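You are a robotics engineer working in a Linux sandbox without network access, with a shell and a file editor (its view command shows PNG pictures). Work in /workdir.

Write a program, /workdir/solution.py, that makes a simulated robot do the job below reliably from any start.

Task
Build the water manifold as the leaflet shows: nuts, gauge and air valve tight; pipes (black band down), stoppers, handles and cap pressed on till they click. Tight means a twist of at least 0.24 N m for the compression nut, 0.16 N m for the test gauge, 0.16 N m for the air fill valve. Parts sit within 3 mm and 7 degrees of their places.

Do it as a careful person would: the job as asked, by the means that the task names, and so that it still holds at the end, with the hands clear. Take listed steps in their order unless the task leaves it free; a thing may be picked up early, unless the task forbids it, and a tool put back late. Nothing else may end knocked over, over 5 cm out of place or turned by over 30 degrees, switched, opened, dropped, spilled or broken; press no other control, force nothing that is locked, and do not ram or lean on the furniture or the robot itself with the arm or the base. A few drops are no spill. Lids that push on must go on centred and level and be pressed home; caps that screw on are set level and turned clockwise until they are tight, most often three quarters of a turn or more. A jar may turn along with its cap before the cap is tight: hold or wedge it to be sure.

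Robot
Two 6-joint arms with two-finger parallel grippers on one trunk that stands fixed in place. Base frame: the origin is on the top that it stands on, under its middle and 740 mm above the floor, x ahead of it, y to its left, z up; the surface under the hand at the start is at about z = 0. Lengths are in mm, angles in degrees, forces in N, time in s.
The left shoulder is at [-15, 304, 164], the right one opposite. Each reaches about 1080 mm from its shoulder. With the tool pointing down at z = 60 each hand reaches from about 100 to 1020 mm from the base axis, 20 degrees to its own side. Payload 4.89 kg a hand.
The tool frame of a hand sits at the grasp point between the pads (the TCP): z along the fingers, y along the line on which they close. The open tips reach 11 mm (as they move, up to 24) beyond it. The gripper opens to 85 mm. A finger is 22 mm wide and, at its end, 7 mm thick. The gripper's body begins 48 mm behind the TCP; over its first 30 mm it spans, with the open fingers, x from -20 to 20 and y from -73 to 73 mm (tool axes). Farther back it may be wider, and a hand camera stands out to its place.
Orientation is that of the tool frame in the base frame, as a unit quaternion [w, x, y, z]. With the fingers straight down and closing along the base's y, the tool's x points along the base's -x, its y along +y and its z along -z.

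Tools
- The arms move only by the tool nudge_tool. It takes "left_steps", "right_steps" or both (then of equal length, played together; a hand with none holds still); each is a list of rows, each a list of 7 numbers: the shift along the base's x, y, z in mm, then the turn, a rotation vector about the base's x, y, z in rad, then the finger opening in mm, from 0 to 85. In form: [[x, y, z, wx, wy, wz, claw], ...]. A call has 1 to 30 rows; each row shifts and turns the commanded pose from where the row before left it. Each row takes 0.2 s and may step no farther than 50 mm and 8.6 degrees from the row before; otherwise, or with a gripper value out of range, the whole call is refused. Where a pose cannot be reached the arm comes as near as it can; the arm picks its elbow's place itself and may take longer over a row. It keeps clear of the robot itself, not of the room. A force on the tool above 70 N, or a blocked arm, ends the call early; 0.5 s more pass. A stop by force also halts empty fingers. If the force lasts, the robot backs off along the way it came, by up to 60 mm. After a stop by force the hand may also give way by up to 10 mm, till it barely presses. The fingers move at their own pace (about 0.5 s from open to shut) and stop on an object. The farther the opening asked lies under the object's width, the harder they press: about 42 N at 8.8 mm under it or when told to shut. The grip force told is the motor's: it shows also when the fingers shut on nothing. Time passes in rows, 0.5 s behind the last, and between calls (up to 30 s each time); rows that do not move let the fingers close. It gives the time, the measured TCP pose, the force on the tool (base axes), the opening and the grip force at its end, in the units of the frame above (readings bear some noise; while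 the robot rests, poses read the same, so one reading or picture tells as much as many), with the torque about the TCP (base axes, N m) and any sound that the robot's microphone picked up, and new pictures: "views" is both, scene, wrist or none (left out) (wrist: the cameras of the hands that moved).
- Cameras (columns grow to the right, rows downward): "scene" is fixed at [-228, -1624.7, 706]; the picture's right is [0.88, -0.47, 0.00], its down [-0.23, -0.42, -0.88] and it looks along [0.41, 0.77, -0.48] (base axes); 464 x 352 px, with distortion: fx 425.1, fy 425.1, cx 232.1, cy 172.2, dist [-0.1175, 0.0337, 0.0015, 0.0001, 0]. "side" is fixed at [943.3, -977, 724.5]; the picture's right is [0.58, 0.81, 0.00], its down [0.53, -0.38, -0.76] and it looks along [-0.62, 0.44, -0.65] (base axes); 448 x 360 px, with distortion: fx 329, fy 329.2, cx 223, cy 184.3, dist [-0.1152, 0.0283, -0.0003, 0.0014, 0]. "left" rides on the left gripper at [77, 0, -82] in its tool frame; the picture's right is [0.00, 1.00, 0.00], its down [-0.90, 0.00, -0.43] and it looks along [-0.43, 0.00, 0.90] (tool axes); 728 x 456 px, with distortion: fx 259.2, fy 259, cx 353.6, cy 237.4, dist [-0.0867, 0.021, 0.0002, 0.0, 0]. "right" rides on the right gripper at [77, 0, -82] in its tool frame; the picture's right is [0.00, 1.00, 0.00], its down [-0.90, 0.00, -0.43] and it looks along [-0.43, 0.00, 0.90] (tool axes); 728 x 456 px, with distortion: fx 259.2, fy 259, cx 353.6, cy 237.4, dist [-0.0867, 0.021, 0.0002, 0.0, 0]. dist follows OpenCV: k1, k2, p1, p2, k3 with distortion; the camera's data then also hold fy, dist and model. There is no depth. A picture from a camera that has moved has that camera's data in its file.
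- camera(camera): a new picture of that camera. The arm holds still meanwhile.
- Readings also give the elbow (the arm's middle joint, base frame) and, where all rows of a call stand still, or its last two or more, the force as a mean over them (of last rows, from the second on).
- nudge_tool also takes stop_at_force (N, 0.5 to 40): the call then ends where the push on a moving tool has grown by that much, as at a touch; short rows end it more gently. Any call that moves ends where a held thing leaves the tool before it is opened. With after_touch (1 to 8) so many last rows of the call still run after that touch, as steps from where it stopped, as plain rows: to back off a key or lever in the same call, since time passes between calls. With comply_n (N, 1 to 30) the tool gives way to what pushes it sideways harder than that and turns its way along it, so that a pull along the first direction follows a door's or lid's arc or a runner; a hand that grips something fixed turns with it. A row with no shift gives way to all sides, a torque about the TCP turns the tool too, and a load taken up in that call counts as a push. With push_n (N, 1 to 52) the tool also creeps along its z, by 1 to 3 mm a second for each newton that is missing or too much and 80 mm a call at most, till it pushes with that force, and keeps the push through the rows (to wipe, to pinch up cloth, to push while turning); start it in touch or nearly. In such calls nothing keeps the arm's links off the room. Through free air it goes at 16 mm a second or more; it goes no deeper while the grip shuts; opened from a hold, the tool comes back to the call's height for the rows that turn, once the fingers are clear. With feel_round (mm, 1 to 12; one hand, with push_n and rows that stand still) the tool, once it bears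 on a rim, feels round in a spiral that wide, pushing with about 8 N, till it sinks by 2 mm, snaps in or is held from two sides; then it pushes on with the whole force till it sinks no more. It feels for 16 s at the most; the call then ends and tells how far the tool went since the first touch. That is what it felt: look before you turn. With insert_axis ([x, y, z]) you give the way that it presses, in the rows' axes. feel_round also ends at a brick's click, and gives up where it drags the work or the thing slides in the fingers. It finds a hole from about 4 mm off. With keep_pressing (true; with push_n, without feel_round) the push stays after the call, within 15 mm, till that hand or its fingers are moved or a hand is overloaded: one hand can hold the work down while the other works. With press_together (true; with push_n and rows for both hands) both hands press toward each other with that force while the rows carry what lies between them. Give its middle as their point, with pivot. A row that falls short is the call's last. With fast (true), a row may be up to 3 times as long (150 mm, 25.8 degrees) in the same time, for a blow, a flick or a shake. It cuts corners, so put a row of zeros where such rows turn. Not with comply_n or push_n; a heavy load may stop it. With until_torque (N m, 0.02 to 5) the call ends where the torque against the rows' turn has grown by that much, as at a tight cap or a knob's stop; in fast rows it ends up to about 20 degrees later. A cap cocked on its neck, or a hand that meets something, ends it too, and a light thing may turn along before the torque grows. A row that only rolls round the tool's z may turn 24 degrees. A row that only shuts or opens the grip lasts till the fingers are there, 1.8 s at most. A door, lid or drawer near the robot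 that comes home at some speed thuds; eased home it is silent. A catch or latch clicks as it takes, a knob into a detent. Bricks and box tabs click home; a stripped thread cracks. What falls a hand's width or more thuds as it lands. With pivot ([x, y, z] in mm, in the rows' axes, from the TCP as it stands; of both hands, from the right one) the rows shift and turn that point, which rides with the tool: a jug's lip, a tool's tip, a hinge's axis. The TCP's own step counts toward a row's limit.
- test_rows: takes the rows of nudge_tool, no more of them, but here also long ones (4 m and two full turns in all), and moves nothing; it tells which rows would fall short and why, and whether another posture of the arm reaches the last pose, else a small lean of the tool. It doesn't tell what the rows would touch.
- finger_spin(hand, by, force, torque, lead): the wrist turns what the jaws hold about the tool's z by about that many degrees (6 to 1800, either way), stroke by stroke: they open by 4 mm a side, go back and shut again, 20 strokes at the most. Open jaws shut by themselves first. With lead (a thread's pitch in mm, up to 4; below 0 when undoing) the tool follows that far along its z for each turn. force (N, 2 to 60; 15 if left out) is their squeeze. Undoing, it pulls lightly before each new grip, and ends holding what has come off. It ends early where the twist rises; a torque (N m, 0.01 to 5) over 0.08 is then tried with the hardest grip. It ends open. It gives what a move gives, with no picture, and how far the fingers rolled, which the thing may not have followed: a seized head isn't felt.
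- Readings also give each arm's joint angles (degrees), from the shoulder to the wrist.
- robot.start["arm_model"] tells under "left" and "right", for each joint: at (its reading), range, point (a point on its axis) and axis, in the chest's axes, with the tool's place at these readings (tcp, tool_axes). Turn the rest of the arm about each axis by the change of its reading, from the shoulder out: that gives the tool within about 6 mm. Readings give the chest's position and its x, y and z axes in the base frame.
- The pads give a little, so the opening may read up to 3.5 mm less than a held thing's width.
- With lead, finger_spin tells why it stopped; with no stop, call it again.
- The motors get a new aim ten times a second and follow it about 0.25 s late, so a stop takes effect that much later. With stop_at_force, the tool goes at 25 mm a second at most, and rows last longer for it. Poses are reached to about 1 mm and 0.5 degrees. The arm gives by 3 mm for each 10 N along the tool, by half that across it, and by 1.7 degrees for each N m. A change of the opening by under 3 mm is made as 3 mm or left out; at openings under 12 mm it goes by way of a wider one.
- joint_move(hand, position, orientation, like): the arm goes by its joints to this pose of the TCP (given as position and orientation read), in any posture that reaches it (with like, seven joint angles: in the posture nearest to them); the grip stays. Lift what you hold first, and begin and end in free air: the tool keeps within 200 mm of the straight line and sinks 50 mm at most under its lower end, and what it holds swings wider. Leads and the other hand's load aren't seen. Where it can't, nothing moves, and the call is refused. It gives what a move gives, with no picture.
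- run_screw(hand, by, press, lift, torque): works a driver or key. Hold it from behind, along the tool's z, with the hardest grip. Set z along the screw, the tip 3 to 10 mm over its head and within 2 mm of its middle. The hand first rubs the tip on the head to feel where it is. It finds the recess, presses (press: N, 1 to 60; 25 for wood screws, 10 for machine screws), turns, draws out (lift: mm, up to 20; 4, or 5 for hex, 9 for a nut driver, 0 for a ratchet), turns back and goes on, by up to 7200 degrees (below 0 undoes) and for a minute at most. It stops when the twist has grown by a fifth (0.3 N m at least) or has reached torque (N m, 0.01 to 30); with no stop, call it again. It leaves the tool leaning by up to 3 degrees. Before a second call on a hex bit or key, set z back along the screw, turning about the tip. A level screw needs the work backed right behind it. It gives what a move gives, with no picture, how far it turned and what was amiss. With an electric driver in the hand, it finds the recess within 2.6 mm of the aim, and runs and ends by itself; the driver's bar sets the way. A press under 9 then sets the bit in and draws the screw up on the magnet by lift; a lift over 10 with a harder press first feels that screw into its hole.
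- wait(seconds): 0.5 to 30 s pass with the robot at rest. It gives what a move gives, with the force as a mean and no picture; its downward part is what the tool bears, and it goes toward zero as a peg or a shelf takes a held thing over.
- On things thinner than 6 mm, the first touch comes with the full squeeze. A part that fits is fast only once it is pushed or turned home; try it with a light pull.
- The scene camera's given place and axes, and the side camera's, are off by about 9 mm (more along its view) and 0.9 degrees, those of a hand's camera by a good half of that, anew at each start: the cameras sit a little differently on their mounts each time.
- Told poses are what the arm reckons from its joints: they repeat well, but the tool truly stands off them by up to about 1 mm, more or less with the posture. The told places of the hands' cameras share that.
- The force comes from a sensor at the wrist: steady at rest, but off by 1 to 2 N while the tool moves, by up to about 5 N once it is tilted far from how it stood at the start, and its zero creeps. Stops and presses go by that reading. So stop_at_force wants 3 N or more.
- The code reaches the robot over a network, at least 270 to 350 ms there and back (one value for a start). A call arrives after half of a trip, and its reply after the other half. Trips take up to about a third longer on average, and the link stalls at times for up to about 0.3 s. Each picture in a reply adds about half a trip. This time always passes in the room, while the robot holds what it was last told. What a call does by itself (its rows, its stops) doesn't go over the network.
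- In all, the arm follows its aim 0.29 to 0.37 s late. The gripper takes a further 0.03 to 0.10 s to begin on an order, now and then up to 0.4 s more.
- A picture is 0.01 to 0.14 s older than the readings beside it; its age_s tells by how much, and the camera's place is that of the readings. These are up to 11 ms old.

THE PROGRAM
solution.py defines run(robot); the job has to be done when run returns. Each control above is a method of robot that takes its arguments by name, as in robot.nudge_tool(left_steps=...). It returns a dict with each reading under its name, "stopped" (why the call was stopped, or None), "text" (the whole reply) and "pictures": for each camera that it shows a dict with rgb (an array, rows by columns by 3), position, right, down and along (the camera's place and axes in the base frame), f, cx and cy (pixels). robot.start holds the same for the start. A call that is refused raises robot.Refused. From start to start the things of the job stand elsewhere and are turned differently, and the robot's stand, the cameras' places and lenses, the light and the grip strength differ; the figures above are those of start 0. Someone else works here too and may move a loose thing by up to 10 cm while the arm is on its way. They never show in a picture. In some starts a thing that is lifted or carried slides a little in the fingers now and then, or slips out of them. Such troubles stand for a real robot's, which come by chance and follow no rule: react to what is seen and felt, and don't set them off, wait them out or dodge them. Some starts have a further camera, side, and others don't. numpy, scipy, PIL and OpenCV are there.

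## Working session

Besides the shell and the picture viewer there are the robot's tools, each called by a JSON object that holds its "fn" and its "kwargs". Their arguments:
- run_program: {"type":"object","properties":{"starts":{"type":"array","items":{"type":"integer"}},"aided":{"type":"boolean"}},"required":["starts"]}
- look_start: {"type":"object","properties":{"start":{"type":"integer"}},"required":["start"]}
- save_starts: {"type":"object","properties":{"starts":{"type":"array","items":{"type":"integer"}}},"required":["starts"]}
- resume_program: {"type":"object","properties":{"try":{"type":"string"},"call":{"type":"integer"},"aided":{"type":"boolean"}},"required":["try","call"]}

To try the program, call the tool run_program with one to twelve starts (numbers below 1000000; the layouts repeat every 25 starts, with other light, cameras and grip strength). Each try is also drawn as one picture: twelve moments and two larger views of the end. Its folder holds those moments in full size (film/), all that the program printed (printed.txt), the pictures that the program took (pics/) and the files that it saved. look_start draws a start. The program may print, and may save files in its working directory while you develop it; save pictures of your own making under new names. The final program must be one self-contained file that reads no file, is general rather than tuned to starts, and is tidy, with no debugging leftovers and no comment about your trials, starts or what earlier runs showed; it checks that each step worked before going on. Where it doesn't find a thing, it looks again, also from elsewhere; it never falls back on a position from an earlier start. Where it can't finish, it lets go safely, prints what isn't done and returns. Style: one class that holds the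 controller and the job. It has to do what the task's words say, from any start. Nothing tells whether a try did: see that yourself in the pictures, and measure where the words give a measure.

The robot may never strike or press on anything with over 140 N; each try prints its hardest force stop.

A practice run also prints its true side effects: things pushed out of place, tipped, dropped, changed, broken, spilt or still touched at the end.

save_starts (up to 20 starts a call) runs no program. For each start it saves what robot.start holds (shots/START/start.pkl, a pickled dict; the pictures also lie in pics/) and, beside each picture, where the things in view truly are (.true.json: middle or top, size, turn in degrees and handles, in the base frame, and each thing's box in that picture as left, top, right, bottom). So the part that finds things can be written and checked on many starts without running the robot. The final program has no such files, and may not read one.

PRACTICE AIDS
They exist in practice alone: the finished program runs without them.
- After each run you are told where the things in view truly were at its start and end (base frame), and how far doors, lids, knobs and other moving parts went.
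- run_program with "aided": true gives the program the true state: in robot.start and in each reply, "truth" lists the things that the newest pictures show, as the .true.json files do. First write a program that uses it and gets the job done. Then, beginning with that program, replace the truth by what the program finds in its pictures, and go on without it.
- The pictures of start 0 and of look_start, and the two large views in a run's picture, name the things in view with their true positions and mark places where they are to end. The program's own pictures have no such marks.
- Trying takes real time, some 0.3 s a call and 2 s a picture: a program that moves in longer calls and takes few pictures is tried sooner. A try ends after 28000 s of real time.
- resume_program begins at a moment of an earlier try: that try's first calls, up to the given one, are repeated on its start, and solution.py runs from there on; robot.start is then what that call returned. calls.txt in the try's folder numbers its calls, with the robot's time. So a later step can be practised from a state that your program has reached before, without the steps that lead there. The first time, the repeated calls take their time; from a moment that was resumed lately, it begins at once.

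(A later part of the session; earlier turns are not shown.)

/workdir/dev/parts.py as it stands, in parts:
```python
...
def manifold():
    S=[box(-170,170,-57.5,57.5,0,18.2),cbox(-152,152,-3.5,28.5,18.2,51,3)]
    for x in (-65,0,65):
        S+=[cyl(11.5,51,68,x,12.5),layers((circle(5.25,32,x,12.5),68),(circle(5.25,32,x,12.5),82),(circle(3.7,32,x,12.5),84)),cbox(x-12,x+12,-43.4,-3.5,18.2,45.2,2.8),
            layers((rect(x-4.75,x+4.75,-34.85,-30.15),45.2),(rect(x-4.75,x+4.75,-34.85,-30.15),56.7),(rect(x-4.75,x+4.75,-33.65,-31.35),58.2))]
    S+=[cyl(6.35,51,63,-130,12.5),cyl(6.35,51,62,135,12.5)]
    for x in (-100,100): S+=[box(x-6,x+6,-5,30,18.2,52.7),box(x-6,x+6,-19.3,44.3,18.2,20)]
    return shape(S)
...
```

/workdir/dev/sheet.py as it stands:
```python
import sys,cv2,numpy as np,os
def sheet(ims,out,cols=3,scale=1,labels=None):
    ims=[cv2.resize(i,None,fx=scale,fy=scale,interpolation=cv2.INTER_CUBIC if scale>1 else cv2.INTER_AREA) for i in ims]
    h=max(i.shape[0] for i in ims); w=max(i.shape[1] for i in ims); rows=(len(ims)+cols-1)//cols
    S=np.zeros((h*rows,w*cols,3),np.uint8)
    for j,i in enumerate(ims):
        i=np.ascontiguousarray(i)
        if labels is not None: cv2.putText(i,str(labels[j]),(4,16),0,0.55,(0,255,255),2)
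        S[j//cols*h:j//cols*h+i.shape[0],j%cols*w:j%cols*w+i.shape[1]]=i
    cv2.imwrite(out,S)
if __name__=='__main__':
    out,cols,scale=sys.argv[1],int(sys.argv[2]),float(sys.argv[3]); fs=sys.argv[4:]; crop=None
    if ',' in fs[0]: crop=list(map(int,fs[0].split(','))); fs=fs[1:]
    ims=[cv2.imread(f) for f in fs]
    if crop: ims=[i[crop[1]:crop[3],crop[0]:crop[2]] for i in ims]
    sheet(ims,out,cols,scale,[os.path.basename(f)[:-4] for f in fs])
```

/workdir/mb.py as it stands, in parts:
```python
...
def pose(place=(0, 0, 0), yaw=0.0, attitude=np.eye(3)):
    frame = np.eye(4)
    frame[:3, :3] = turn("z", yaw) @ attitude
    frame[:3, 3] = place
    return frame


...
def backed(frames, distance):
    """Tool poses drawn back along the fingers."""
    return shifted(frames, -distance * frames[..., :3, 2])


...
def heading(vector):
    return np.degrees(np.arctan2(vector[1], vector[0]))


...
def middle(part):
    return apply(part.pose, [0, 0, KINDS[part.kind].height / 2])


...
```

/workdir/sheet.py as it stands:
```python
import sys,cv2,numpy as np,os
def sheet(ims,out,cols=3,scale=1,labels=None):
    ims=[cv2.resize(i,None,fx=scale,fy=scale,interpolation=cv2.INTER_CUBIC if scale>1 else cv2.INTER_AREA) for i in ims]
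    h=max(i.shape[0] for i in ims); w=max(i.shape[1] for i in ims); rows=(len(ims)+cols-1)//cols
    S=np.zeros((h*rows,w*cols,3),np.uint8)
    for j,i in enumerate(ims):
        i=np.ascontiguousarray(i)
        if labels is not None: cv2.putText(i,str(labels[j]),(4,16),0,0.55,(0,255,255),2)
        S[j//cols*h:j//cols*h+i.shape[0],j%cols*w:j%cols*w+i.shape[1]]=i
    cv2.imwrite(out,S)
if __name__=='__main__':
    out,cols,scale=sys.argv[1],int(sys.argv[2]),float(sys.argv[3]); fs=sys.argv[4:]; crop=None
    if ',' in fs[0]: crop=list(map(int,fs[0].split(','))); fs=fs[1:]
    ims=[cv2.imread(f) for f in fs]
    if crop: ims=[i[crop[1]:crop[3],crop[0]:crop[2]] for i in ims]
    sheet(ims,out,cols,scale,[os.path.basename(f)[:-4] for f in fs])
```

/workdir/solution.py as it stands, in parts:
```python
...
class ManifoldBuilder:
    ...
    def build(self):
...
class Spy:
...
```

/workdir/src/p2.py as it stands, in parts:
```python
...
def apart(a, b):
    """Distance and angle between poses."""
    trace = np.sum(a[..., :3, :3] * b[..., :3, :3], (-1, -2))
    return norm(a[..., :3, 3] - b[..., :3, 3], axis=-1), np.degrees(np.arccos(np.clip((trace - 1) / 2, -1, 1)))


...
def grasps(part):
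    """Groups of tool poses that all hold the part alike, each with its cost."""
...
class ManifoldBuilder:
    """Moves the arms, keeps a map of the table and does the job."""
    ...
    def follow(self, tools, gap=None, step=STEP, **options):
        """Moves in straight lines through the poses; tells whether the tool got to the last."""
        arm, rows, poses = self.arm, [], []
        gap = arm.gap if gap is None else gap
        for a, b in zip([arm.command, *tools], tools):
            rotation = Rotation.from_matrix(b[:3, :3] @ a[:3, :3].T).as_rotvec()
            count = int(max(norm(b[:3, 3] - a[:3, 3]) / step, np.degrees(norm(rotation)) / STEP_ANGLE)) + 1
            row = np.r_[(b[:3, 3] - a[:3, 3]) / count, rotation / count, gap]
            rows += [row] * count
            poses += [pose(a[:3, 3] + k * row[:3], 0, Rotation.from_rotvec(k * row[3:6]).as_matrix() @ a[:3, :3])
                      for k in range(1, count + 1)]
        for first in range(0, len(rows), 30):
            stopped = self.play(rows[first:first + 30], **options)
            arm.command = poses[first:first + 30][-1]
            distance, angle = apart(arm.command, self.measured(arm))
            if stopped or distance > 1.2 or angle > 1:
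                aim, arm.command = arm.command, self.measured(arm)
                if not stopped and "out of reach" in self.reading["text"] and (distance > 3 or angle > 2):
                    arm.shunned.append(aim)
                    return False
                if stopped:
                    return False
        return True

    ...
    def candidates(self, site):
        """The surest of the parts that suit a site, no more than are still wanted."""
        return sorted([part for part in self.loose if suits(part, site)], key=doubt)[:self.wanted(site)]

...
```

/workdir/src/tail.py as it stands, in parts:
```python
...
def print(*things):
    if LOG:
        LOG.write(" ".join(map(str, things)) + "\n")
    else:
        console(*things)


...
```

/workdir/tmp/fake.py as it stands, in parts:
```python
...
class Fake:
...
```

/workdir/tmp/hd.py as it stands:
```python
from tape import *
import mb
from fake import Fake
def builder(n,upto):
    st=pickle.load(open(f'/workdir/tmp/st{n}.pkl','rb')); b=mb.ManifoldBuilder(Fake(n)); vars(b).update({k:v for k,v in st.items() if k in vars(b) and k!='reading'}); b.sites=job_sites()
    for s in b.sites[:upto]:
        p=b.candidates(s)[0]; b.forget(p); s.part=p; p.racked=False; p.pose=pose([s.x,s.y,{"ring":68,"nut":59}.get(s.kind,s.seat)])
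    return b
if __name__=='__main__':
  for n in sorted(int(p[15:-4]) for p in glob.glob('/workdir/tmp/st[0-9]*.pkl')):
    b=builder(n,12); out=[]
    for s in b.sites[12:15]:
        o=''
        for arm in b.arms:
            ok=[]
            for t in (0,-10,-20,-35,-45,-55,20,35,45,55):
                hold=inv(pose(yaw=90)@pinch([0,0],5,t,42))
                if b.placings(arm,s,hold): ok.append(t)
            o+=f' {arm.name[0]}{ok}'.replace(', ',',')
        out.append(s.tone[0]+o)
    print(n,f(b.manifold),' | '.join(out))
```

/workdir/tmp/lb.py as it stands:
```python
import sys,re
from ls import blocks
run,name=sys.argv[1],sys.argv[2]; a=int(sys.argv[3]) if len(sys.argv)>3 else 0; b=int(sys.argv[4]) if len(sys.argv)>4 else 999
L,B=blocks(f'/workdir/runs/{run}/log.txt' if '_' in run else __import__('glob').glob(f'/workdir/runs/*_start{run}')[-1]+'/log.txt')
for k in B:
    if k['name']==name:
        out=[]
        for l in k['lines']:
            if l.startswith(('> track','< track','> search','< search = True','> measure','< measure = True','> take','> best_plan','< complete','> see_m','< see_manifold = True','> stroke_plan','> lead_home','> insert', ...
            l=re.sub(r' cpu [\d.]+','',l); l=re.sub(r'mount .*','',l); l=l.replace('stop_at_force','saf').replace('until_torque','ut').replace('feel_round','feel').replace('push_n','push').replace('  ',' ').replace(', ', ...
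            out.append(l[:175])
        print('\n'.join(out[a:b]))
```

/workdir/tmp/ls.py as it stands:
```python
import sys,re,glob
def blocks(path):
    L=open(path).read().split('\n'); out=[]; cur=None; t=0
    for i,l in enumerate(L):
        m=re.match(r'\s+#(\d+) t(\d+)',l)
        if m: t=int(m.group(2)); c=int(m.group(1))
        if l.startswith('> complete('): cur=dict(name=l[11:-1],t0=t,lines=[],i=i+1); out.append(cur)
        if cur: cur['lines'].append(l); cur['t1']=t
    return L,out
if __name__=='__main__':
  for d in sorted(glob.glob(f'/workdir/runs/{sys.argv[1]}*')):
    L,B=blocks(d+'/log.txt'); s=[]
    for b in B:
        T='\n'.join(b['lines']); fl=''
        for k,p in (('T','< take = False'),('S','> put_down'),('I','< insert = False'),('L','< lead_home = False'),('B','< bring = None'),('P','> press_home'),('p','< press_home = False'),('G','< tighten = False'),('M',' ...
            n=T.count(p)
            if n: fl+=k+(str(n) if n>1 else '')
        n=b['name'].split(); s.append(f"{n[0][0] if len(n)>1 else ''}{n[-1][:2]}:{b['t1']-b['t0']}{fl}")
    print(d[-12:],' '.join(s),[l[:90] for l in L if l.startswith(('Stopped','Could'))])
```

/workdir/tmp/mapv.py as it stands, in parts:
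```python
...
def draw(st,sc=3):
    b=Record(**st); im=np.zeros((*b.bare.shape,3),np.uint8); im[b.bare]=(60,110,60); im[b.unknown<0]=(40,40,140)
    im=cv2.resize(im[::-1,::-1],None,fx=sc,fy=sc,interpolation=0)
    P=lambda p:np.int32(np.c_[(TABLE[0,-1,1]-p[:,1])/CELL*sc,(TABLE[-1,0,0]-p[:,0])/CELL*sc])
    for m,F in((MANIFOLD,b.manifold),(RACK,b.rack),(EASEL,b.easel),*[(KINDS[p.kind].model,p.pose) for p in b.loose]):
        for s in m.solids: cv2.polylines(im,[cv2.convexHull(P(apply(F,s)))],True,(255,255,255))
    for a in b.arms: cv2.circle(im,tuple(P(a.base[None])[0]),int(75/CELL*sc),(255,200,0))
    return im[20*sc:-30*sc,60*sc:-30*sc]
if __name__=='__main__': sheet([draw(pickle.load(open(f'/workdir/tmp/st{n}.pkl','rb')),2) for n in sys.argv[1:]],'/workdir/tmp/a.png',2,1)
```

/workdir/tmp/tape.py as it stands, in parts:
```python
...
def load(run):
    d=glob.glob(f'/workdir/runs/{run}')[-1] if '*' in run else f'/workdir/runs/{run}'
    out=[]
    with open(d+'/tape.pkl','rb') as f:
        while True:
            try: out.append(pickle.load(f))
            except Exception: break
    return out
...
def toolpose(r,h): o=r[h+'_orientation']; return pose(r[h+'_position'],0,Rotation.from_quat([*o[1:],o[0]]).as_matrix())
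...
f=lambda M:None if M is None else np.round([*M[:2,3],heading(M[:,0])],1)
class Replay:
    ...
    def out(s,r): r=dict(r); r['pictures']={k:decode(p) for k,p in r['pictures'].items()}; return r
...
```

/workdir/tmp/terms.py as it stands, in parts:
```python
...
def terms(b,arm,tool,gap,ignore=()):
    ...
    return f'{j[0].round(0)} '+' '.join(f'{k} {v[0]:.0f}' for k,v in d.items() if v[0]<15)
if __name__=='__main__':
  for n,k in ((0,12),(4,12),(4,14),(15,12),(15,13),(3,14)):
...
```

```bash
cd /workdir/tmp; for r in 223 227 212; do python3 lb.py $r "valve" | grep "ut=\|^<\|1r g0\|push" | tail -12 | cut -c1-190; echo; done; python3 lb.py 212 gauge | grep "ut=\|^<\|1r g0\|push" | tail -16 | cut -c1-150; python3 - <<'E'
from tape import *
for r in ('212','219','220','223','227','214','217'):
    T=load('012_start'+r); print(r,max(max(t[2].get('right_gripper_force',0),t[2].get('left_gripper_force',0)) for t in T), set(str(t[2].get('stopped'))[17:] for t in T if t[0]=='nudge_tool' and 'torque' in str(t[2].get('stopped')) and r=='212' and 'row 3' in t[2]['stopped']))
E
```

```text
  #624 t1387 l 16r g18 ut=0.22 [289.9 39.6 88.4] y5 t20 26.4 F [-1.8 6.4 1.4] Tz -0.01
  #628 t1399 l 16r g18 ut=0.22 [289.2 39.7 88.4] y5 t20 23.6 F [-1.5 3.5 0.6] Tz -0.03
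  #632 t1410 l 16r g18 ut=0.22 [289.0 39.7 88.3] y5 t20 23.6 F [-4.4 3.2 1.1] Tz -0.02
  #636 t1422 l 16r g18 ut=0.22 [289.1 39.6 88.4] y5 t20 23.6 F [-4.7 2.8 0.1] Tz 0.0
  #640 t1433 l 16r g18 ut=0.22 [289.4 39.7 88.6] y5 t20 23.6 F [-2.0 4.6 0.8] Tz 0.02
  #644 t1444 l 16r g18 ut=0.22 [288.8 39.4 88.7] y5 t20 23.6 F [-4.4 2.8 0.5] Tz 0.0
  #648 t1456 l 16r g18 ut=0.22 [289.1 39.4 88.6] y5 t21 23.6 F [-4.7 2.1 1.3] Tz -0.02
  #652 t1467 l 16r g18 ut=0.22 [289.1 39.5 88.5] y5 t21 23.6 F [-4.2 5.3 1.2] Tz -0.01
  #656 t1478 l 16r g18 ut=0.22 [288.2 39.1 88.9] y27 t20 24.0 F [-1.4 -4.4 -0.4] Tz 0.09 STOP stopped in row 15 (left hand): the torque grew by the a
  #659 t1484 l 1r g0 [291.4 37.3 89.1] y-229 t20 25.9 F [1.0 1.1 1.1] Tz 0.49
  #660 t1490 l 30r g0 ut=0.55 [289.6 33.6 91.5] y-253 t21 0.0 F [-0.7 -2.2 0.9] Tz 0.19 STOP stopped in row 21 (left hand): the held thing left the tool; the commanded pose is
< tighten = True

  #736 t1680 r 21r g18 ut=0.22 [303.7 -8.1 88.5] y-5 t20 23.5 F [-3.4 3.8 1.5] Tz 0.14
  #740 t1694 r 21r g18 ut=0.22 [302.9 -8.2 88.6] y-6 t20 23.5 F [-4.6 4.6 0.5] Tz 0.13
  #744 t1708 r 21r g18 ut=0.22 [303.1 -8.3 88.9] y-6 t20 23.5 F [-5.8 4.2 1.9] Tz 0.12
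  #748 t1720 r 21r g18 ut=0.22 [302.1 -8.3 89.4] y-234 t20 23.5 F [-2.0 1.2 0.8] Tz -0.2 STOP stopped in row 6 (right hand): the torque grew by the a
  #751 t1725 r 1r g0 [302.4 -8.2 89.5] y-199 t20 26.9 F [-1.1 3.7 -0.1] Tz 0.06
  #752 t1732 r 30r g0 ut=0.55 [303.0 -10.0 89.4] y-235 t20 23.5 F [3.0 -3.8 0.9] Tz 0.06
  #756 t1740 r 21r g18 ut=0.22 [304.8 -9.0 89.7] y-199 t20 26.4 F [3.9 0.3 -0.6] Tz 0.27 STOP stopped in row 2 (right hand): the torque grew by the a
  #759 t1745 r 1r g0 [302.9 -8.7 89.8] y-200 t20 26.9 F [-1.8 2.3 -0.2] Tz 0.06
  #760 t1753 r 30r g0 ut=0.55 [303.2 -11.8 89.8] y-235 t20 23.3 F [0.2 -10.3 3.2] Tz 0.28
  #763 t1759 r 1r g0 [304.1 -7.3 90.5] y-199 t20 25.2 F [-0.1 3.9 0.0] Tz 0.12
  #764 t1762 r 30r g0 ut=0.55 [305.6 -10.0 91.4] y-209 t20 0.0 F [-0.6 -0.1 0.7] Tz 0.06 STOP stopped in row 9 (right hand): the held thing left the tool; the commanded pose i
< tighten = True

< insert = True
< stroke_plan = strokes right t20 centre 92.5 sweep 165
  #666 t1659 r 21r g18 ut=0.22 [237.9 -12.2 88.0] y10 t20 26.8 F [-0.6 2.1 -0.5] Tz -0.02
  #670 t1674 r 21r g18 ut=0.22 [238.2 -12.2 88.1] y10 t20 23.5 F [0.7 0.2 -1.4] Tz -0.06
  #674 t1689 r 21r g18 ut=0.22 [237.8 -12.1 87.9] y10 t20 26.0 F [-1.9 -2.6 -0.8] Tz 0.01
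  #678 t1703 r 21r g18 ut=0.22 [237.5 -12.5 87.7] y10 t20 26.8 F [-2.2 -3.4 -0.3] Tz 0.01
  #682 t1717 r 21r g18 ut=0.22 [237.5 -12.2 88.1] y10 t20 25.5 F [-2.0 -2.6 -0.2] Tz 0.0
  #686 t1731 r 21r g18 ut=0.22 [237.5 -12.4 87.9] y9 t20 23.5 F [-2.3 -3.3 -0.5] Tz 0.0
  #690 t1743 r 21r g18 ut=0.22 [236.1 -11.9 88.3] y83 t20 25.5 F [-1.3 -4.2 0.1] Tz 0.12 STOP stopped in row 13 (right hand): the torque grew by the a
  #693 t1749 r 1r g0 [235.3 -12.1 88.3] y-184 t20 26.5 F [-1.2 -1.5 -0.2] Tz -0.29
  #694 t1755 r 30r g0 ut=0.55 [236.5 -12.5 88.1] y-211 t20 23.5 F [-0.2 -1.2 -0.3] Tz -0.09 STOP stopped in row 24 (right hand): the torque grew by the a
< tighten = True

< lead_home = True
< insert = True
< stroke_plan = strokes right t0 centre 90.0 sweep 130
  #730 t1843 r 17r g44 ut=0.22 [240.1 -277.8 103.8] y25 t0 50.8 F [0.1 0.0 -3.1] Tz -0.01
  #734 t1858 r 17r g44 ut=0.22 [239.6 -278.0 104.0] y25 t0 50.5 F [-0.5 0.6 -0.5] Tz -0.01
  #738 t1872 r 17r g44 ut=0.22 [239.6 -278.1 104.0] y25 t0 50.5 F [-0.2 0.3 -0.8] Tz 0.01
  #742 t1885 r 17r g44 ut=0.22 [239.2 -278.0 103.8] y24 t-0 50.8 F [0.9 1.0 -3.4] Tz -0.02
  #746 t1898 r 17r g44 ut=0.22 [239.3 -277.9 104.1] y25 t0 50.8 F [-0.7 -0.2 -0.2] Tz 0.0
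  #750 t1910 r 17r g44 ut=0.22 [239.2 -278.0 104.0] y24 t-0 50.5 F [-0.1 0.1 -0.4] Tz 0.01
  #754 t1922 r 17r g44 ut=0.22 [238.9 -278.1 103.9] y24 t-0 50.5 F [-2.3 1.5 -0.1] Tz 0.03
  #758 t1934 r 17r g44 ut=0.22 [238.6 -278.4 104.2] y24 t0 50.8 F [-4.2 -1.7 1.3] Tz 0.0
  #762 t1945 r 17r g44 ut=0.22 [239.5 -278.5 104.5] y-239 t-0 50.8 F [-0.9 -0.4 0.5] Tz -0.3 STOP stopped in row 6 (right hand): the torque grew by th
  #765 t1950 r 1r g0 [239.6 -278.2 104.7] y-204 t-0 50.0 F [-0.4 0.7 -0.3] Tz -0.05
  #766 t1954 r 30r g0 ut=0.55 [239.5 -278.2 104.7] y-213 t-0 50.0 F [-0.2 0.0 -0.1] Tz 0.07 STOP stopped in row 11 (right hand): the torque grew by th
< tighten = True
< park = None
212 57.6 {'(right hand): the torque grew by the amount asked; the commanded pose is now the measured one'}
219 62.4 set()
220 57.5 set()
223 60.3 set()
227 50.5 set()
214 69.4 set()
217 43.7 set()
```

```bash
cd /workdir/tmp; python3 - <<'E'
from tape import *
T=load('012_start212')
C=toolpose(T[126][2],'right')
for k in range(127,300):
    n,a,r=T[k]
    rows=np.array(a['right_steps']); piv=a.get('pivot')
    c=None if piv is None else C[:3,3]+piv
    for row in rows:
        d=Rotation.from_rotvec(row[3:6]).as_matrix()
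        if c is None: C[:3,3]+=row[:3]
        else: C[:3,3]=c+d@(C[:3,3]-c)+row[:3]; c=c+row[:3]
        C[:3,:3]=d@C[:3,:3]
    M=toolpose(r,'right')
    if k<143 or k%24<4: print(k,len(rows),rows[-1,6],rows[:,2].sum().round(2),'cmd',C[:3,3].round(2),'meas-cmd',(M-C)[:3,3].round(2),apart(M,C)[1].round(2))
print(T[129][2]['text'][-700:])
E
```

```text
127 2 40.0 0.0 cmd [ 251.5  -135.64   92.2 ] meas-cmd [ 0.   -0.06  0.2 ] 0.45
128 1 26.0 0.0 cmd [ 251.5  -135.64   92.2 ] meas-cmd [ 0.   -0.36  0.3 ] 0.45
129 4 26.0 -0.15 cmd [ 251.5  -141.76   92.05] meas-cmd [ 0.2  -0.34  0.15] 0.28
130 1 40.0 0.0 cmd [ 251.5  -141.76   92.05] meas-cmd [0.4  0.76 0.15] 0.28
131 4 40.0 0.0 cmd [ 251.5  -135.64   92.05] meas-cmd [ 0.2  -0.26  0.15] 0.43
132 1 26.0 0.0 cmd [ 251.5  -135.64   92.05] meas-cmd [ 0.2  -0.46  0.25] 0.45
133 4 26.0 -0.15 cmd [ 251.5  -141.76   91.9 ] meas-cmd [ 0.1  -0.64  0.3 ] 0.3
134 1 40.0 0.0 cmd [ 251.5  -141.76   91.9 ] meas-cmd [0.3  0.56 0.3 ] 0.33
135 4 40.0 0.0 cmd [ 251.5  -135.64   91.9 ] meas-cmd [0.   0.34 0.4 ] 0.16
136 1 26.0 0.0 cmd [ 251.5  -135.64   91.9 ] meas-cmd [ 0.3  -0.26  0.4 ] 0.42
137 4 26.0 -0.15 cmd [ 251.5  -141.76   91.75] meas-cmd [ 0.5  -0.44  0.45] 0.25
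138 1 40.0 0.0 cmd [ 251.5  -141.76   91.75] meas-cmd [-0.6  -0.14  0.35] 0.21
139 4 40.0 0.0 cmd [ 251.5  -135.64   91.75] meas-cmd [ 0.4  -0.16  0.35] 0.46
140 1 26.0 0.0 cmd [ 251.5  -135.64   91.75] meas-cmd [ 0.4  -0.46  0.45] 0.37
141 4 26.0 -0.15 cmd [ 251.5  -141.76   91.6 ] meas-cmd [ 0.3  -0.34  0.3 ] 0.28
142 1 40.0 0.0 cmd [ 251.5  -141.76   91.6 ] meas-cmd [ 0.3  -0.34  0.3 ] 0.24
144 1 26.0 0.0 cmd [ 251.5  -135.64   91.6 ] meas-cmd [ 0.6  -0.16  0.2 ] 0.16
145 4 26.0 -0.15 cmd [ 251.5  -141.76   91.45] meas-cmd [ 0.6  -0.14  0.25] 0.5
146 1 40.0 0.0 cmd [ 251.5  -141.76   91.45] meas-cmd [ 0.6  -0.14  0.15] 0.45
147 4 40.0 0.0 cmd [ 251.5  -135.64   91.45] meas-cmd [0.3  0.04 0.45] 0.35
168 1 26.0 0.0 cmd [ 251.37 -135.14   90.85] meas-cmd [ 1.03 -0.76  0.75] 0.78
169 4 26.0 -0.15 cmd [ 251.49 -141.8    90.7 ] meas-cmd [ 0.71 -0.2   1.  ] 0.74
170 1 40.0 0.0 cmd [ 251.49 -141.8    90.7 ] meas-cmd [ 0.71 -0.2   0.9 ] 0.74
171 4 40.0 0.0 cmd [ 251.37 -135.14   90.7 ] meas-cmd [ 1.13 -0.56  1.2 ] 0.53
192 1 26.0 0.0 cmd [ 251.37 -135.14   89.95] meas-cmd [ 0.73 -0.96  1.85] 0.63
193 4 26.0 -0.15 cmd [ 251.49 -141.8    89.8 ] meas-cmd [ 0.51 -0.4   1.9 ] 0.71
194 1 40.0 0.0 cmd [ 251.49 -141.8    89.8 ] meas-cmd [ 0.51 -0.3   1.9 ] 0.71
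195 4 40.0 0.0 cmd [ 251.37 -135.14   89.8 ] meas-cmd [ 0.73 -0.46  2.  ] 0.53
216 1 26.0 0.0 cmd [ 251.57 -134.98   89.2 ] meas-cmd [ 0.93 -0.62  2.2 ] 0.81
217 4 26.0 -0.15 cmd [ 251.47 -141.85   89.05] meas-cmd [ 1.03 -0.15  2.45] 0.86
218 1 40.0 0.0 cmd [ 251.47 -141.85   89.05] meas-cmd [ 1.03 -0.05  2.35] 0.86
219 4 40.0 0.0 cmd [ 251.57 -134.98   89.05] meas-cmd [ 0.63 -0.52  2.45] 0.75
240 1 26.0 0.0 cmd [ 251.57 -134.98   88.3 ] meas-cmd [ 1.23 -0.62  2.9 ] 0.85
241 4 26.0 -0.15 cmd [ 251.47 -141.85   88.15] meas-cmd [ 1.33 -0.45  2.85] 0.85
242 1 40.0 0.0 cmd [ 251.47 -141.85   88.15] meas-cmd [ 1.23 -0.65  2.75] 0.73
243 4 40.0 0.0 cmd [ 251.57 -134.98   88.15] meas-cmd [ 1.53 -0.32  3.55] 0.72
264 1 26.0 0.0 cmd [ 251.13 -134.65   87.55] meas-cmd [ 2.07 -0.25  4.25] 1.12
265 4 26.0 -0.15 cmd [ 251.46 -141.89   87.4 ] meas-cmd [1.84 0.29 4.3 ] 1.41
266 1 40.0 0.0 cmd [ 251.46 -141.89   87.4 ] meas-cmd [1.84 0.29 4.2 ] 1.34
267 4 40.0 0.0 cmd [ 251.13 -134.65   87.4 ] meas-cmd [1.87 0.05 4.4 ] 1.07
288 1 26.0 0.0 cmd [ 251.13 -134.65   86.65] meas-cmd [ 1.57 -0.15  5.35] 1.15
289 4 26.0 -0.15 cmd [ 251.46 -141.89   86.5 ] meas-cmd [1.34 0.59 5.3 ] 1.18
290 1 40.0 0.0 cmd [ 251.46 -141.89   86.5 ] meas-cmd [1.34 0.59 5.3 ] 1.18
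291 4 40.0 0.0 cmd [ 251.13 -134.65   86.5 ] meas-cmd [1.67 0.15 5.1 ] 1.0
_force: [0.2, 0.3, 0.0]
left_torque: [-0.01, 0.03, -0.01]
left_finger_gap: 85.2
left_gripper_force: 0.0
left_joint angles: [-154.9, -15.0, 0.0, 95.0, 80.1, 90.2, 0.0]
left_elbow: [162.9, 379.9, 575.0]
right_position: [251.7, -142.1, 92.2]
right_orientation: [-0.436, 0.118, 0.891, 0.056]
right_contact_force: [-0.2, -1.7, -0.4]
right_torque: [-0.1, 0.07, 0.1]
right_finger_gap: 33.5
right_gripper_force: 56.2
right_joint angles: [13.6, 9.1, 0.0, 124.0, 84.6, 67.9, 18.6]
right_elbow: [124.1, -397.0, 584.1]
right joints allow a turn about the tool's z of: [150.0, -190.0]
chest position: [-0.0, 0.1, 163.8]
chest axes: [[1.0, 0.0, 0.0], [0.0, 1.0, 0.0], [0.0, 0.0, 1.0]]
head pan, tilt: [-19.3, 62.0]
```

```bash
cd /workdir/tmp; cat > hd8.py <<'E'
from hd import *
from terms import terms
def from_state(run,name='end.pkl'):
    st=pickle.load(open(glob.glob(f'/workdir/runs/*{run}')[-1]+'/'+name,'rb')); b=mb.ManifoldBuilder(Fake(0)); vars(b).update({k:v for k,v in st.items() if k in vars(b)}); return b
if __name__=='__main__':
    b=from_state('217'); s=b.sites[11]; p=b.candidates(s)[0]; print(middle(p),heading(p.pose[:,2]),f(b.rack),len(b.arms[0].shunned),len(b.arms[1].shunned))
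    for arm in b.arms:
      for g in grasps(p):
        for T in g.tools:
            t=round(np.degrees(np.arctan2(T[2,0],-T[2,2])))
            if t in (2,22,-22,45,-45): print(arm.name,g.width[0],t,round(heading(T[:,1])-90),terms(b,arm,T,g.opening,[p]),'||',terms(b,arm,backed(T,60),g.opening,[p]))
    import mapv; sheet([mapv.draw(vars(b),3)],'/workdir/tmp/a.png',1,1)
    T=load('012_start223'); b=from_state('223')
    for k in (555,565):
        r=T[k][2]; print(r['right_joint angles'],terms(b,b.arms[0],toolpose(r,'right'),55), r['text'][r['text'].index('out of reach'):][:330])
E
OMP_NUM_THREADS=1 python3 hd8.py
```

```text
[224.38865571 336.70914397  10.1       ] -94.67349993695986 [302.9 242.4  85.7] 0 0
right 20 2 -95 [ 67.  46.  74. 121.  89. 162.] blocks -5 unseen -13 other 8 || [ 67.  42.  71. 115.  89. 162.] other 10
right 20 22 -95 [ 65.  41.  91. 153.  83. 161.] blocks -3 || [ 64.  34.  94. 149.  82. 161.] 
right 20 -22 -95 [ 70.  61.  41.  81.  96. 165.] blocks -8 unseen -22 other -3 || [ 70.  65.  24.  68.  96. 166.] unseen -3 other -30
right 20 45 -95 [ 62.  45. 105. 192.  74. 163.] blocks -26 || [ 60.  36. 112. 191.  73. 162.] blocks -41
right 20 -45 -95 no IK || no IK
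right 20 2 85 [ 68.  48.  69. 115.  91. -18.] blocks -5 unseen 8 other 6 || [ 68.  45.  66. 108.  91. -17.] other 5
right 20 22 85 [ 70.  61.  41.  81.  96. -15.] blocks -8 unseen -16 other -3 || [ 70.  65.  24.  68.  96. -14.] unseen -3 other -30
right 20 -22 85 [ 65.  41.  91. 153.  83. -19.] blocks -3 || [ 64.  34.  94. 149.  82. -19.] 
right 20 45 85 no IK || no IK
right 20 -45 85 [ 62.  45. 105. 192.  74. -17.] blocks -26 || [ 60.  36. 112. 191.  73. -18.] blocks -41
right 27 2 -185 [  68.   48.   70.  118.   92. -107.] blocks -6 unseen 4 other 15 || [  69.   44.   67.  112.   92. -107.] unseen 11
right 27 2 -5 [ 67.  48.  69. 117.  88.  72.] blocks -5 unseen 4 other -15 || [ 67.  44.  66. 110.  88.  72.] unseen 6 other -8
right 27 22 -185 [  75.   49.   72.  125.  112. -102.] blocks -8 unseen 13 other -26 || [  76.   45.   70.  118.  112. -100.] other -33
right 27 22 -5 [ 61.  50.  65. 106.  70.  64.] blocks -3 unseen -26 || [60. 48. 60. 98. 70. 63.] unseen -11
right 27 -22 -185 [  61.   50.   65.  106.   70. -116.] blocks -3 unseen -26 || [  60.   48.   60.   98.   70. -117.] unseen -11
right 27 -22 -5 [ 75.  49.  72. 125. 112.  78.] blocks -8 unseen 13 other -43 || [ 76.  45.  70. 118. 112.  80.] other -53
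right 27 45 -185 [ 81.  53.  72. 130. 135. -96.] blocks -8 pole -19 other -81 || [ 84.  50.  70. 121. 135. -91.] pole -9 other -78
right 27 45 -5 [56. 57. 56. 87. 52. 51.] blocks -8 unseen -26 || [53. 57. 49. 78. 53. 48.] unseen -16
right 27 -45 -185 [  56.   57.   56.   87.   52. -129.] blocks -8 unseen -26 || [  53.   57.   49.   78.   53. -132.] unseen -16
right 27 -45 -5 [ 81.  53.  72. 130. 135.  84.] blocks -8 pole -19 other -81 || [ 84.  50.  70. 121. 135.  89.] pole -9 other -78
left 20 2 -95 [ -13.  -46.  165.  120.   92. -108.] blocks -5 unseen -13 foot -15 sh -14 up -36 || [ -13.  -54.  157.  103.   92. -107.] sh -6 up -4
left 20 22 -95 [ 16. -21. 161. 136. 112. -78.] blocks -3 foot -5 sh 6 up -13 || [ 22. -29. 152. 116. 111. -72.] 
left 20 -22 -95 [ -52.  -60.  164.   84.   78. -149.] blocks -8 unseen -22 foot 2 sh -42 up -39 pole -52 || [ -58.  -61.  155.   74.   80. -154.] unseen -3 sh -58 up -46 pole -41
left 20 45 -95 [ 35.   1. 151. 125. 127. -50.] blocks -8 || [ 42.  -3. 142. 108. 124. -43.] 
left 20 -45 -95 [ -69.  -30.  163.   89.   78. -168.] blocks -8 unseen -36 foot -13 sh -47 up -42 || [ -73.  -30.  155.   80.   81. -171.] unseen -36 foot 10 sh -36 up -34
left 20 2 85 [-20. -51. 165. 113.  88.  65.] blocks -5 unseen 8 foot -13 sh -12 up -34 || [-21. -59. 157.  97.  88.  64.] sh -21 up -18
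left 20 22 85 [-52. -60. 164.  84.  78.  31.] blocks -8 unseen -16 foot 2 sh -40 up -35 pole -52 || [-58. -61. 155.  74.  80.  26.] unseen -3 sh -62 up -62 pole -41
left 20 -22 85 [ 16. -21. 161. 136. 112. 102.] blocks -3 foot -5 sh 6 up -13 || [ 22. -29. 152. 116. 111. 108.] 
left 20 45 85 [-69. -30. 163.  89.  78.  12.] blocks -8 unseen -36 foot -13 sh -61 up -51 || [-73. -30. 155.  80.  81.   9.] unseen -36 foot 9 sh -51 up -46
left 20 -45 85 [ 35.   1. 151. 125. 127. 130.] blocks -9 || [ 42.  -3. 142. 108. 124. 137.] 
left 27 2 -185 [-21. -56. 166. 112.  89. 154.] blocks -6 unseen 4 foot -18 sh -17 up -40 || [-22. -63. 158.  97.  89. 154.] unseen 11 sh -11 up -10
left 27 2 -5 [-18. -46. 165. 117.  91. -23.] blocks -5 unseen 4 foot -12 sh -23 up -31 || [-18. -54. 156. 101.  91. -23.] unseen 6 sh -29 up -21
left 27 22 -185 no IK || no IK
left 27 22 -5 [-10. -18. 153. 114.  95. -14.] blocks -3 unseen -26 || [ -9. -22. 145. 101.  95. -12.] unseen -11
left 27 -22 -185 [-10. -18. 153. 114.  95. 166.] blocks -3 unseen -26 || [ -9. -22. 145. 101.  95. 168.] unseen -11
left 27 -22 -5 no IK || no IK
left 27 45 -185 no IK || no IK
left 27 45 -5 [ -6.   5. 140. 100.  98.  -8.] blocks -8 unseen -26 || [ -5.   4. 131.  90.  97.  -7.] unseen -16
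left 27 -45 -185 [ -6.   5. 140. 100.  98. 172.] blocks -8 unseen -26 || [ -5.   4. 131.  90.  97. 173.] unseen -16
left 27 -45 -5 no IK || no IK
[-13.6, -6.7, 0.0, 149.4, 98.1, 94.0, -3.8] [-14.  -7. 149.  98.  94.  -4.] sh 12 up 14 out of reach, approached as far as the arm can: row 10 (row 10: the arm would meet the robot's body; short by 3.0 mm and 0.0 degrees)
right joints allow a turn about the tool's z of: [170.0, -170.0]
chest position: [0.0, 0.2, 163.9]
chest axes: [[1.0, 0.0, 0.0], [0.0, 1.0, 0.0], [0.0, 0.0, 1.0]]
[-3.8, -22.0, 0.0, 153.4, 109.4, 87.3, 6.2] [ -4. -22. 153. 109.  87.   6.] blocks 5 sh 8 up 8 out of reach, approached as far as the arm can: row 10 (row 10: the arm would meet the robot's body; short by 5.0 mm and 0.0 degrees)
right joints allow a turn about the tool's z of: [160.0, -180.0]
chest position: [0.0, 0.2, 163.9]
chest axes: [[1.0, 0.0, 0.0], [0.0, 1.0, 0.0], [0.0, 0.0, 1.0]]
```

View /workdir/tmp/a.png

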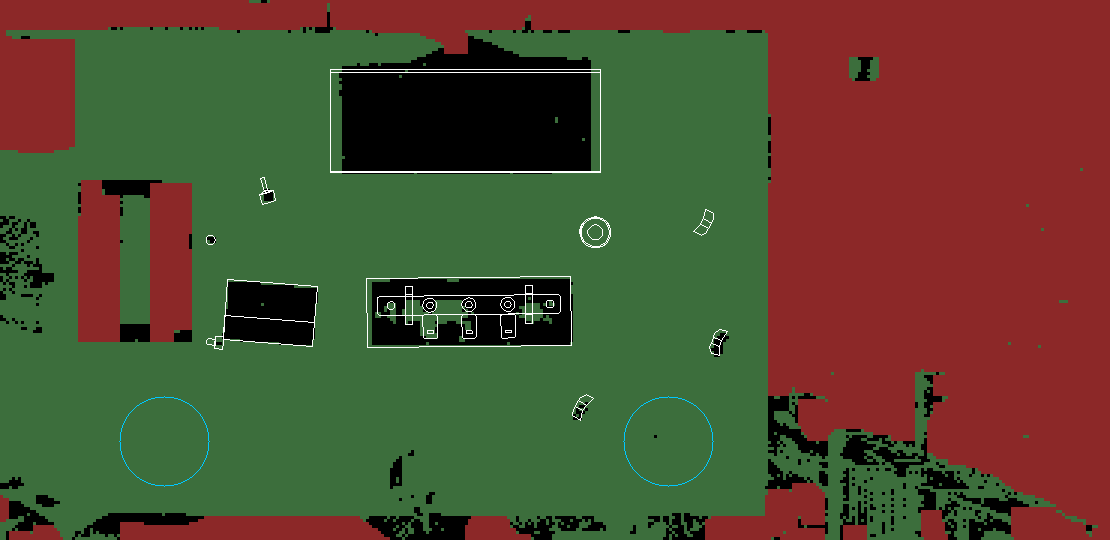

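```bash
cd /workdir/tmp; cat > rp.py <<'E'
import sys,pickle,importlib.util,copy
from tape import *
def replay(run):
    spec=importlib.util.spec_from_file_location('S',f'/workdir/runs/{run}/solution.py'); S=importlib.util.module_from_spec(spec); spec.loader.exec_module(S)
    S.LOG=open('/dev/null','w'); out=[]; rob=Replay(run); B=S.ManifoldBuilder
    orig=B.picture
    def picture(self):
        v=orig(self); l=self.arm.load
        if l: out.append(dict(call=rob.k,kind=l.part.kind,tone=l.part.tone,hold=l.hold.copy(),mount=self.arm.mount.copy(),hand=self.arm.name,manifold=self.manifold.copy()))
        return v
    B.picture=picture
    try: B(S.Spy(rob)).build()
    except BaseException as e: print(run,repr(e))
    pickle.dump(out,open(f'/workdir/tmp/held_{run}.pkl','wb')); print(run,len(out),rob.k,flush=True)
for r in sys.argv[1:]: replay(r)
E
export OMP_NUM_THREADS=1; (python3 rp.py 012_start212 012_start219 012_start217 > d1.txt 2>&1 &); timeout 560 python3 rp.py 012_start220 012_start223 012_start227; cat d1.txt
```

```text
012_start220 18 805
012_start223 19 741
012_start227 19 844
012_start212 19 772
012_start219 21 771
```

```bash
cd /workdir; ls; wc -l src/*.py; cat mk.sh; cat ed.py; cat src/tail.py
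```

```text
dev
ed.py
mb.py
mk.sh
pics
runs
sheet.py
shots
solution.py
src
start0
tmp
tools_sheet.py
  716 src/p1.py
 1030 src/p2.py
  153 src/tail.py
 1899 total
#!/bin/bash
# usage: mk.sh MODE
cd /workdir; cat src/p1.py src/p2.py > mb.py; (cat mb.py; sed "s/@MODE@/$1/" src/tail.py) > solution.py; python3 -c "import solution" && echo built $1
class F:
    def __init__(s,p): s.p='/workdir/src/'+p; s.s=open(s.p).read()
    def __enter__(s): return s
    def __exit__(s,t,*a):
        if t is None: open(s.p,'w').write(s.s)
    def sub(s,a,b):
        assert s.s.count(a)==1,(s.s.count(a),a); s.s=s.s.replace(a,b)
    def all(s,a,b):
        assert s.s.count(a)>=1,a; s.s=s.s.replace(a,b)
    def between(s,a,b,new):
        assert s.s.count(a)==1,(s.s.count(a),a)
        i=s.s.index(a); j=s.s.index(b,i); s.s=s.s[:i]+new+s.s[j:]


# ================================================================ development tail
import pickle
import sys
import time
import traceback

MODE = "@MODE@"
console, LOG = print, None


def print(*things):
    if LOG:
        LOG.write(" ".join(map(str, things)) + "\n")
    else:
        console(*things)


def short(frame):
    return None if frame is None else f"[{frame[0, 3]:.1f} {frame[1, 3]:.1f} {frame[2, 3]:.1f} yaw {heading(frame[:, 0]):.1f}]"


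def describe(part):
    axis = part.pose[:, 2] if rest_of(part.pose) == "lying" else part.pose[:, 0]
    return f"{part.tone} {part.kind} {rest_of(part.pose)} {middle(part)[:2].round(1)} dir {heading(axis):.0f} r{part.range:.0f} s{part.score:.2f}"


def tool_text(tool):
    tilt = np.degrees(np.arctan2(tool[2, 0], -tool[2, 2]))
    return f"[{tool[0, 3]:.1f} {tool[1, 3]:.1f} {tool[2, 3]:.1f}] yaw {heading(tool[:, 1]) - 90:.0f} tilt {tilt:.0f}"


class Spy:
    def __init__(self, robot):
        self.robot, self.start, self.Refused, self.count = robot, robot.start, robot.Refused, 0
        self.live = getattr(robot, "replay", None) is not True
        self.tape = open("tape.pkl", "wb") if self.live else None
        self.keep("start", {}, robot.start)

    def keep(self, name, arguments, reply):
        if self.live:
            reply = dict(reply)
            reply["pictures"] = {k: {**p, "rgb": cv2.imencode(".png", p["rgb"])[1]} for k, p in reply.get("pictures", {}).items()}
            pickle.dump((name, arguments, reply), self.tape)
            self.tape.flush()

    def nudge_tool(self, **arguments):
        reply = self.robot.nudge_tool(**arguments)
        self.count += 1
        self.keep("nudge_tool", arguments, reply)
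        hand = "left" if "left_steps" in arguments else "right"
        w, x, y, z = reply[f"{hand}_orientation"]
        tool = pose(reply[f"{hand}_position"], 0, Rotation.from_quat([x, y, z, w]).as_matrix())
        rows = arguments[f"{hand}_steps"]
        options = " ".join(f"{k}={v}" for k, v in arguments.items() if k not in ("left_steps", "right_steps", "pivot", "insert_axis"))
        note = ""
        if reply.get("heard"):
            note += f" HEARD {reply['heard']}"
        if reply["stopped"]:
            note += f" STOP {reply['stopped'][:90]}"
        if "out of reach" in reply["text"]:
            note += " REACH " + reply["text"][reply["text"].index("out of reach") - 30:][:220].replace("\n", " ")
        print(f"   #{self.count} t{reply['clock']:.0f} {hand[0]} {len(rows)}r g{rows[-1][6]:.0f} {options} -> {tool_text(tool)} gap {reply[hand + '_finger_gap']}"
              f" F {reply[hand + '_contact_force']} Tz {reply[hand + '_torque'][2]}{note}")
        return reply

    def camera(self, **arguments):
        reply = self.robot.camera(**arguments)
        self.count += 1
        self.keep("camera", arguments, reply)
        print(f"   #{self.count} picture")
        return reply


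def brief(value):
    if isinstance(value, Record):
        fields = vars(value)
        if "entry" in fields:
            return value.name
        if "group" in fields:
            return (f"plan {value.arm.name} direct={value.rest is None} cost={fields.get('cost', 0):.1f} w={value.group.width} "
                    f"{describe(value.part)} tool {tool_text(value.tool)}" + ("" if value.rest is None else f" rest {short(value.rest)} {rest_of(value.rest)}"))
        if "sweep" in fields:
            return f"strokes {value.arm.name} tilt {value.tilt} centre {value.centre} sweep {value.sweep}"
        if "kind" in fields:
            return describe(value)
        return fields.get("name", "view")
    if isinstance(value, np.ndarray) and value.shape == (4, 4):
        return short(value)
    if isinstance(value, np.ndarray):
        return str(value.round(0))
    if isinstance(value, (list, tuple)):
        return f"{len(value)} items"
    return "fn" if callable(value) else str(value)


def traced(name):
    method = getattr(ManifoldBuilder, name)

    def wrapper(self, *arguments, **options):
        print(f"> {name}({', '.join(map(brief, arguments))})")
        began = time.process_time()
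        result = method(self, *arguments, **options)
        print(f"< {name} = {brief(result)} cpu {time.process_time() - began:.1f}")
        if name in ("calibrate", "see_manifold"):
            print("  manifold", short(self.manifold), "mount", self.arm.mount[:3, 3].round(2),
                  np.degrees(Rotation.from_matrix(self.arm.mount[:3, :3]).as_rotvec()).round(2))
        if name == "measure":
            print("  measured", describe(arguments[0]))
        if name == "survey":
            report(self)
            save_state(self, "survey.pkl")
        if name == "complete":
            save_state(self, f"state_{self.robot.count}.pkl")
        return result

    setattr(ManifoldBuilder, name, wrapper)


def save_state(self, name):
    if self.robot.live:
        with open(name, "wb") as file:
            pickle.dump({k: v for k, v in vars(self).items() if k != "robot"}, file)


def report(self):
    print("manifold", short(self.manifold), "rack", short(self.rack), "easel", short(self.easel))
    for part in sorted(self.loose, key=lambda part: part.kind):
        print("    ", describe(part))


for traced_name in ("survey overview calibrate search see_manifold best_plan stroke_plan measure take put_down bring lead_home "
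                    "insert press_home tighten complete park track").split():
    traced(traced_name)


def run(robot):
    global LOG
    if getattr(robot, "replay", None) is not True:
        LOG = open("log.txt", "w", buffering=1)
    builder = ManifoldBuilder(Spy(robot))
    try:
        if MODE == "survey":
            builder.survey()
        else:
            builder.build()
    except Exception:
        print(traceback.format_exc())
        console('CRASH', traceback.format_exc()[-300:])
    report(builder)
    save_state(builder, "end.pkl")
    console("calls", builder.robot.count, "clock", builder.reading.get("clock"), "mounted", len(builder.mounted()), "loose", len(builder.loose))
```

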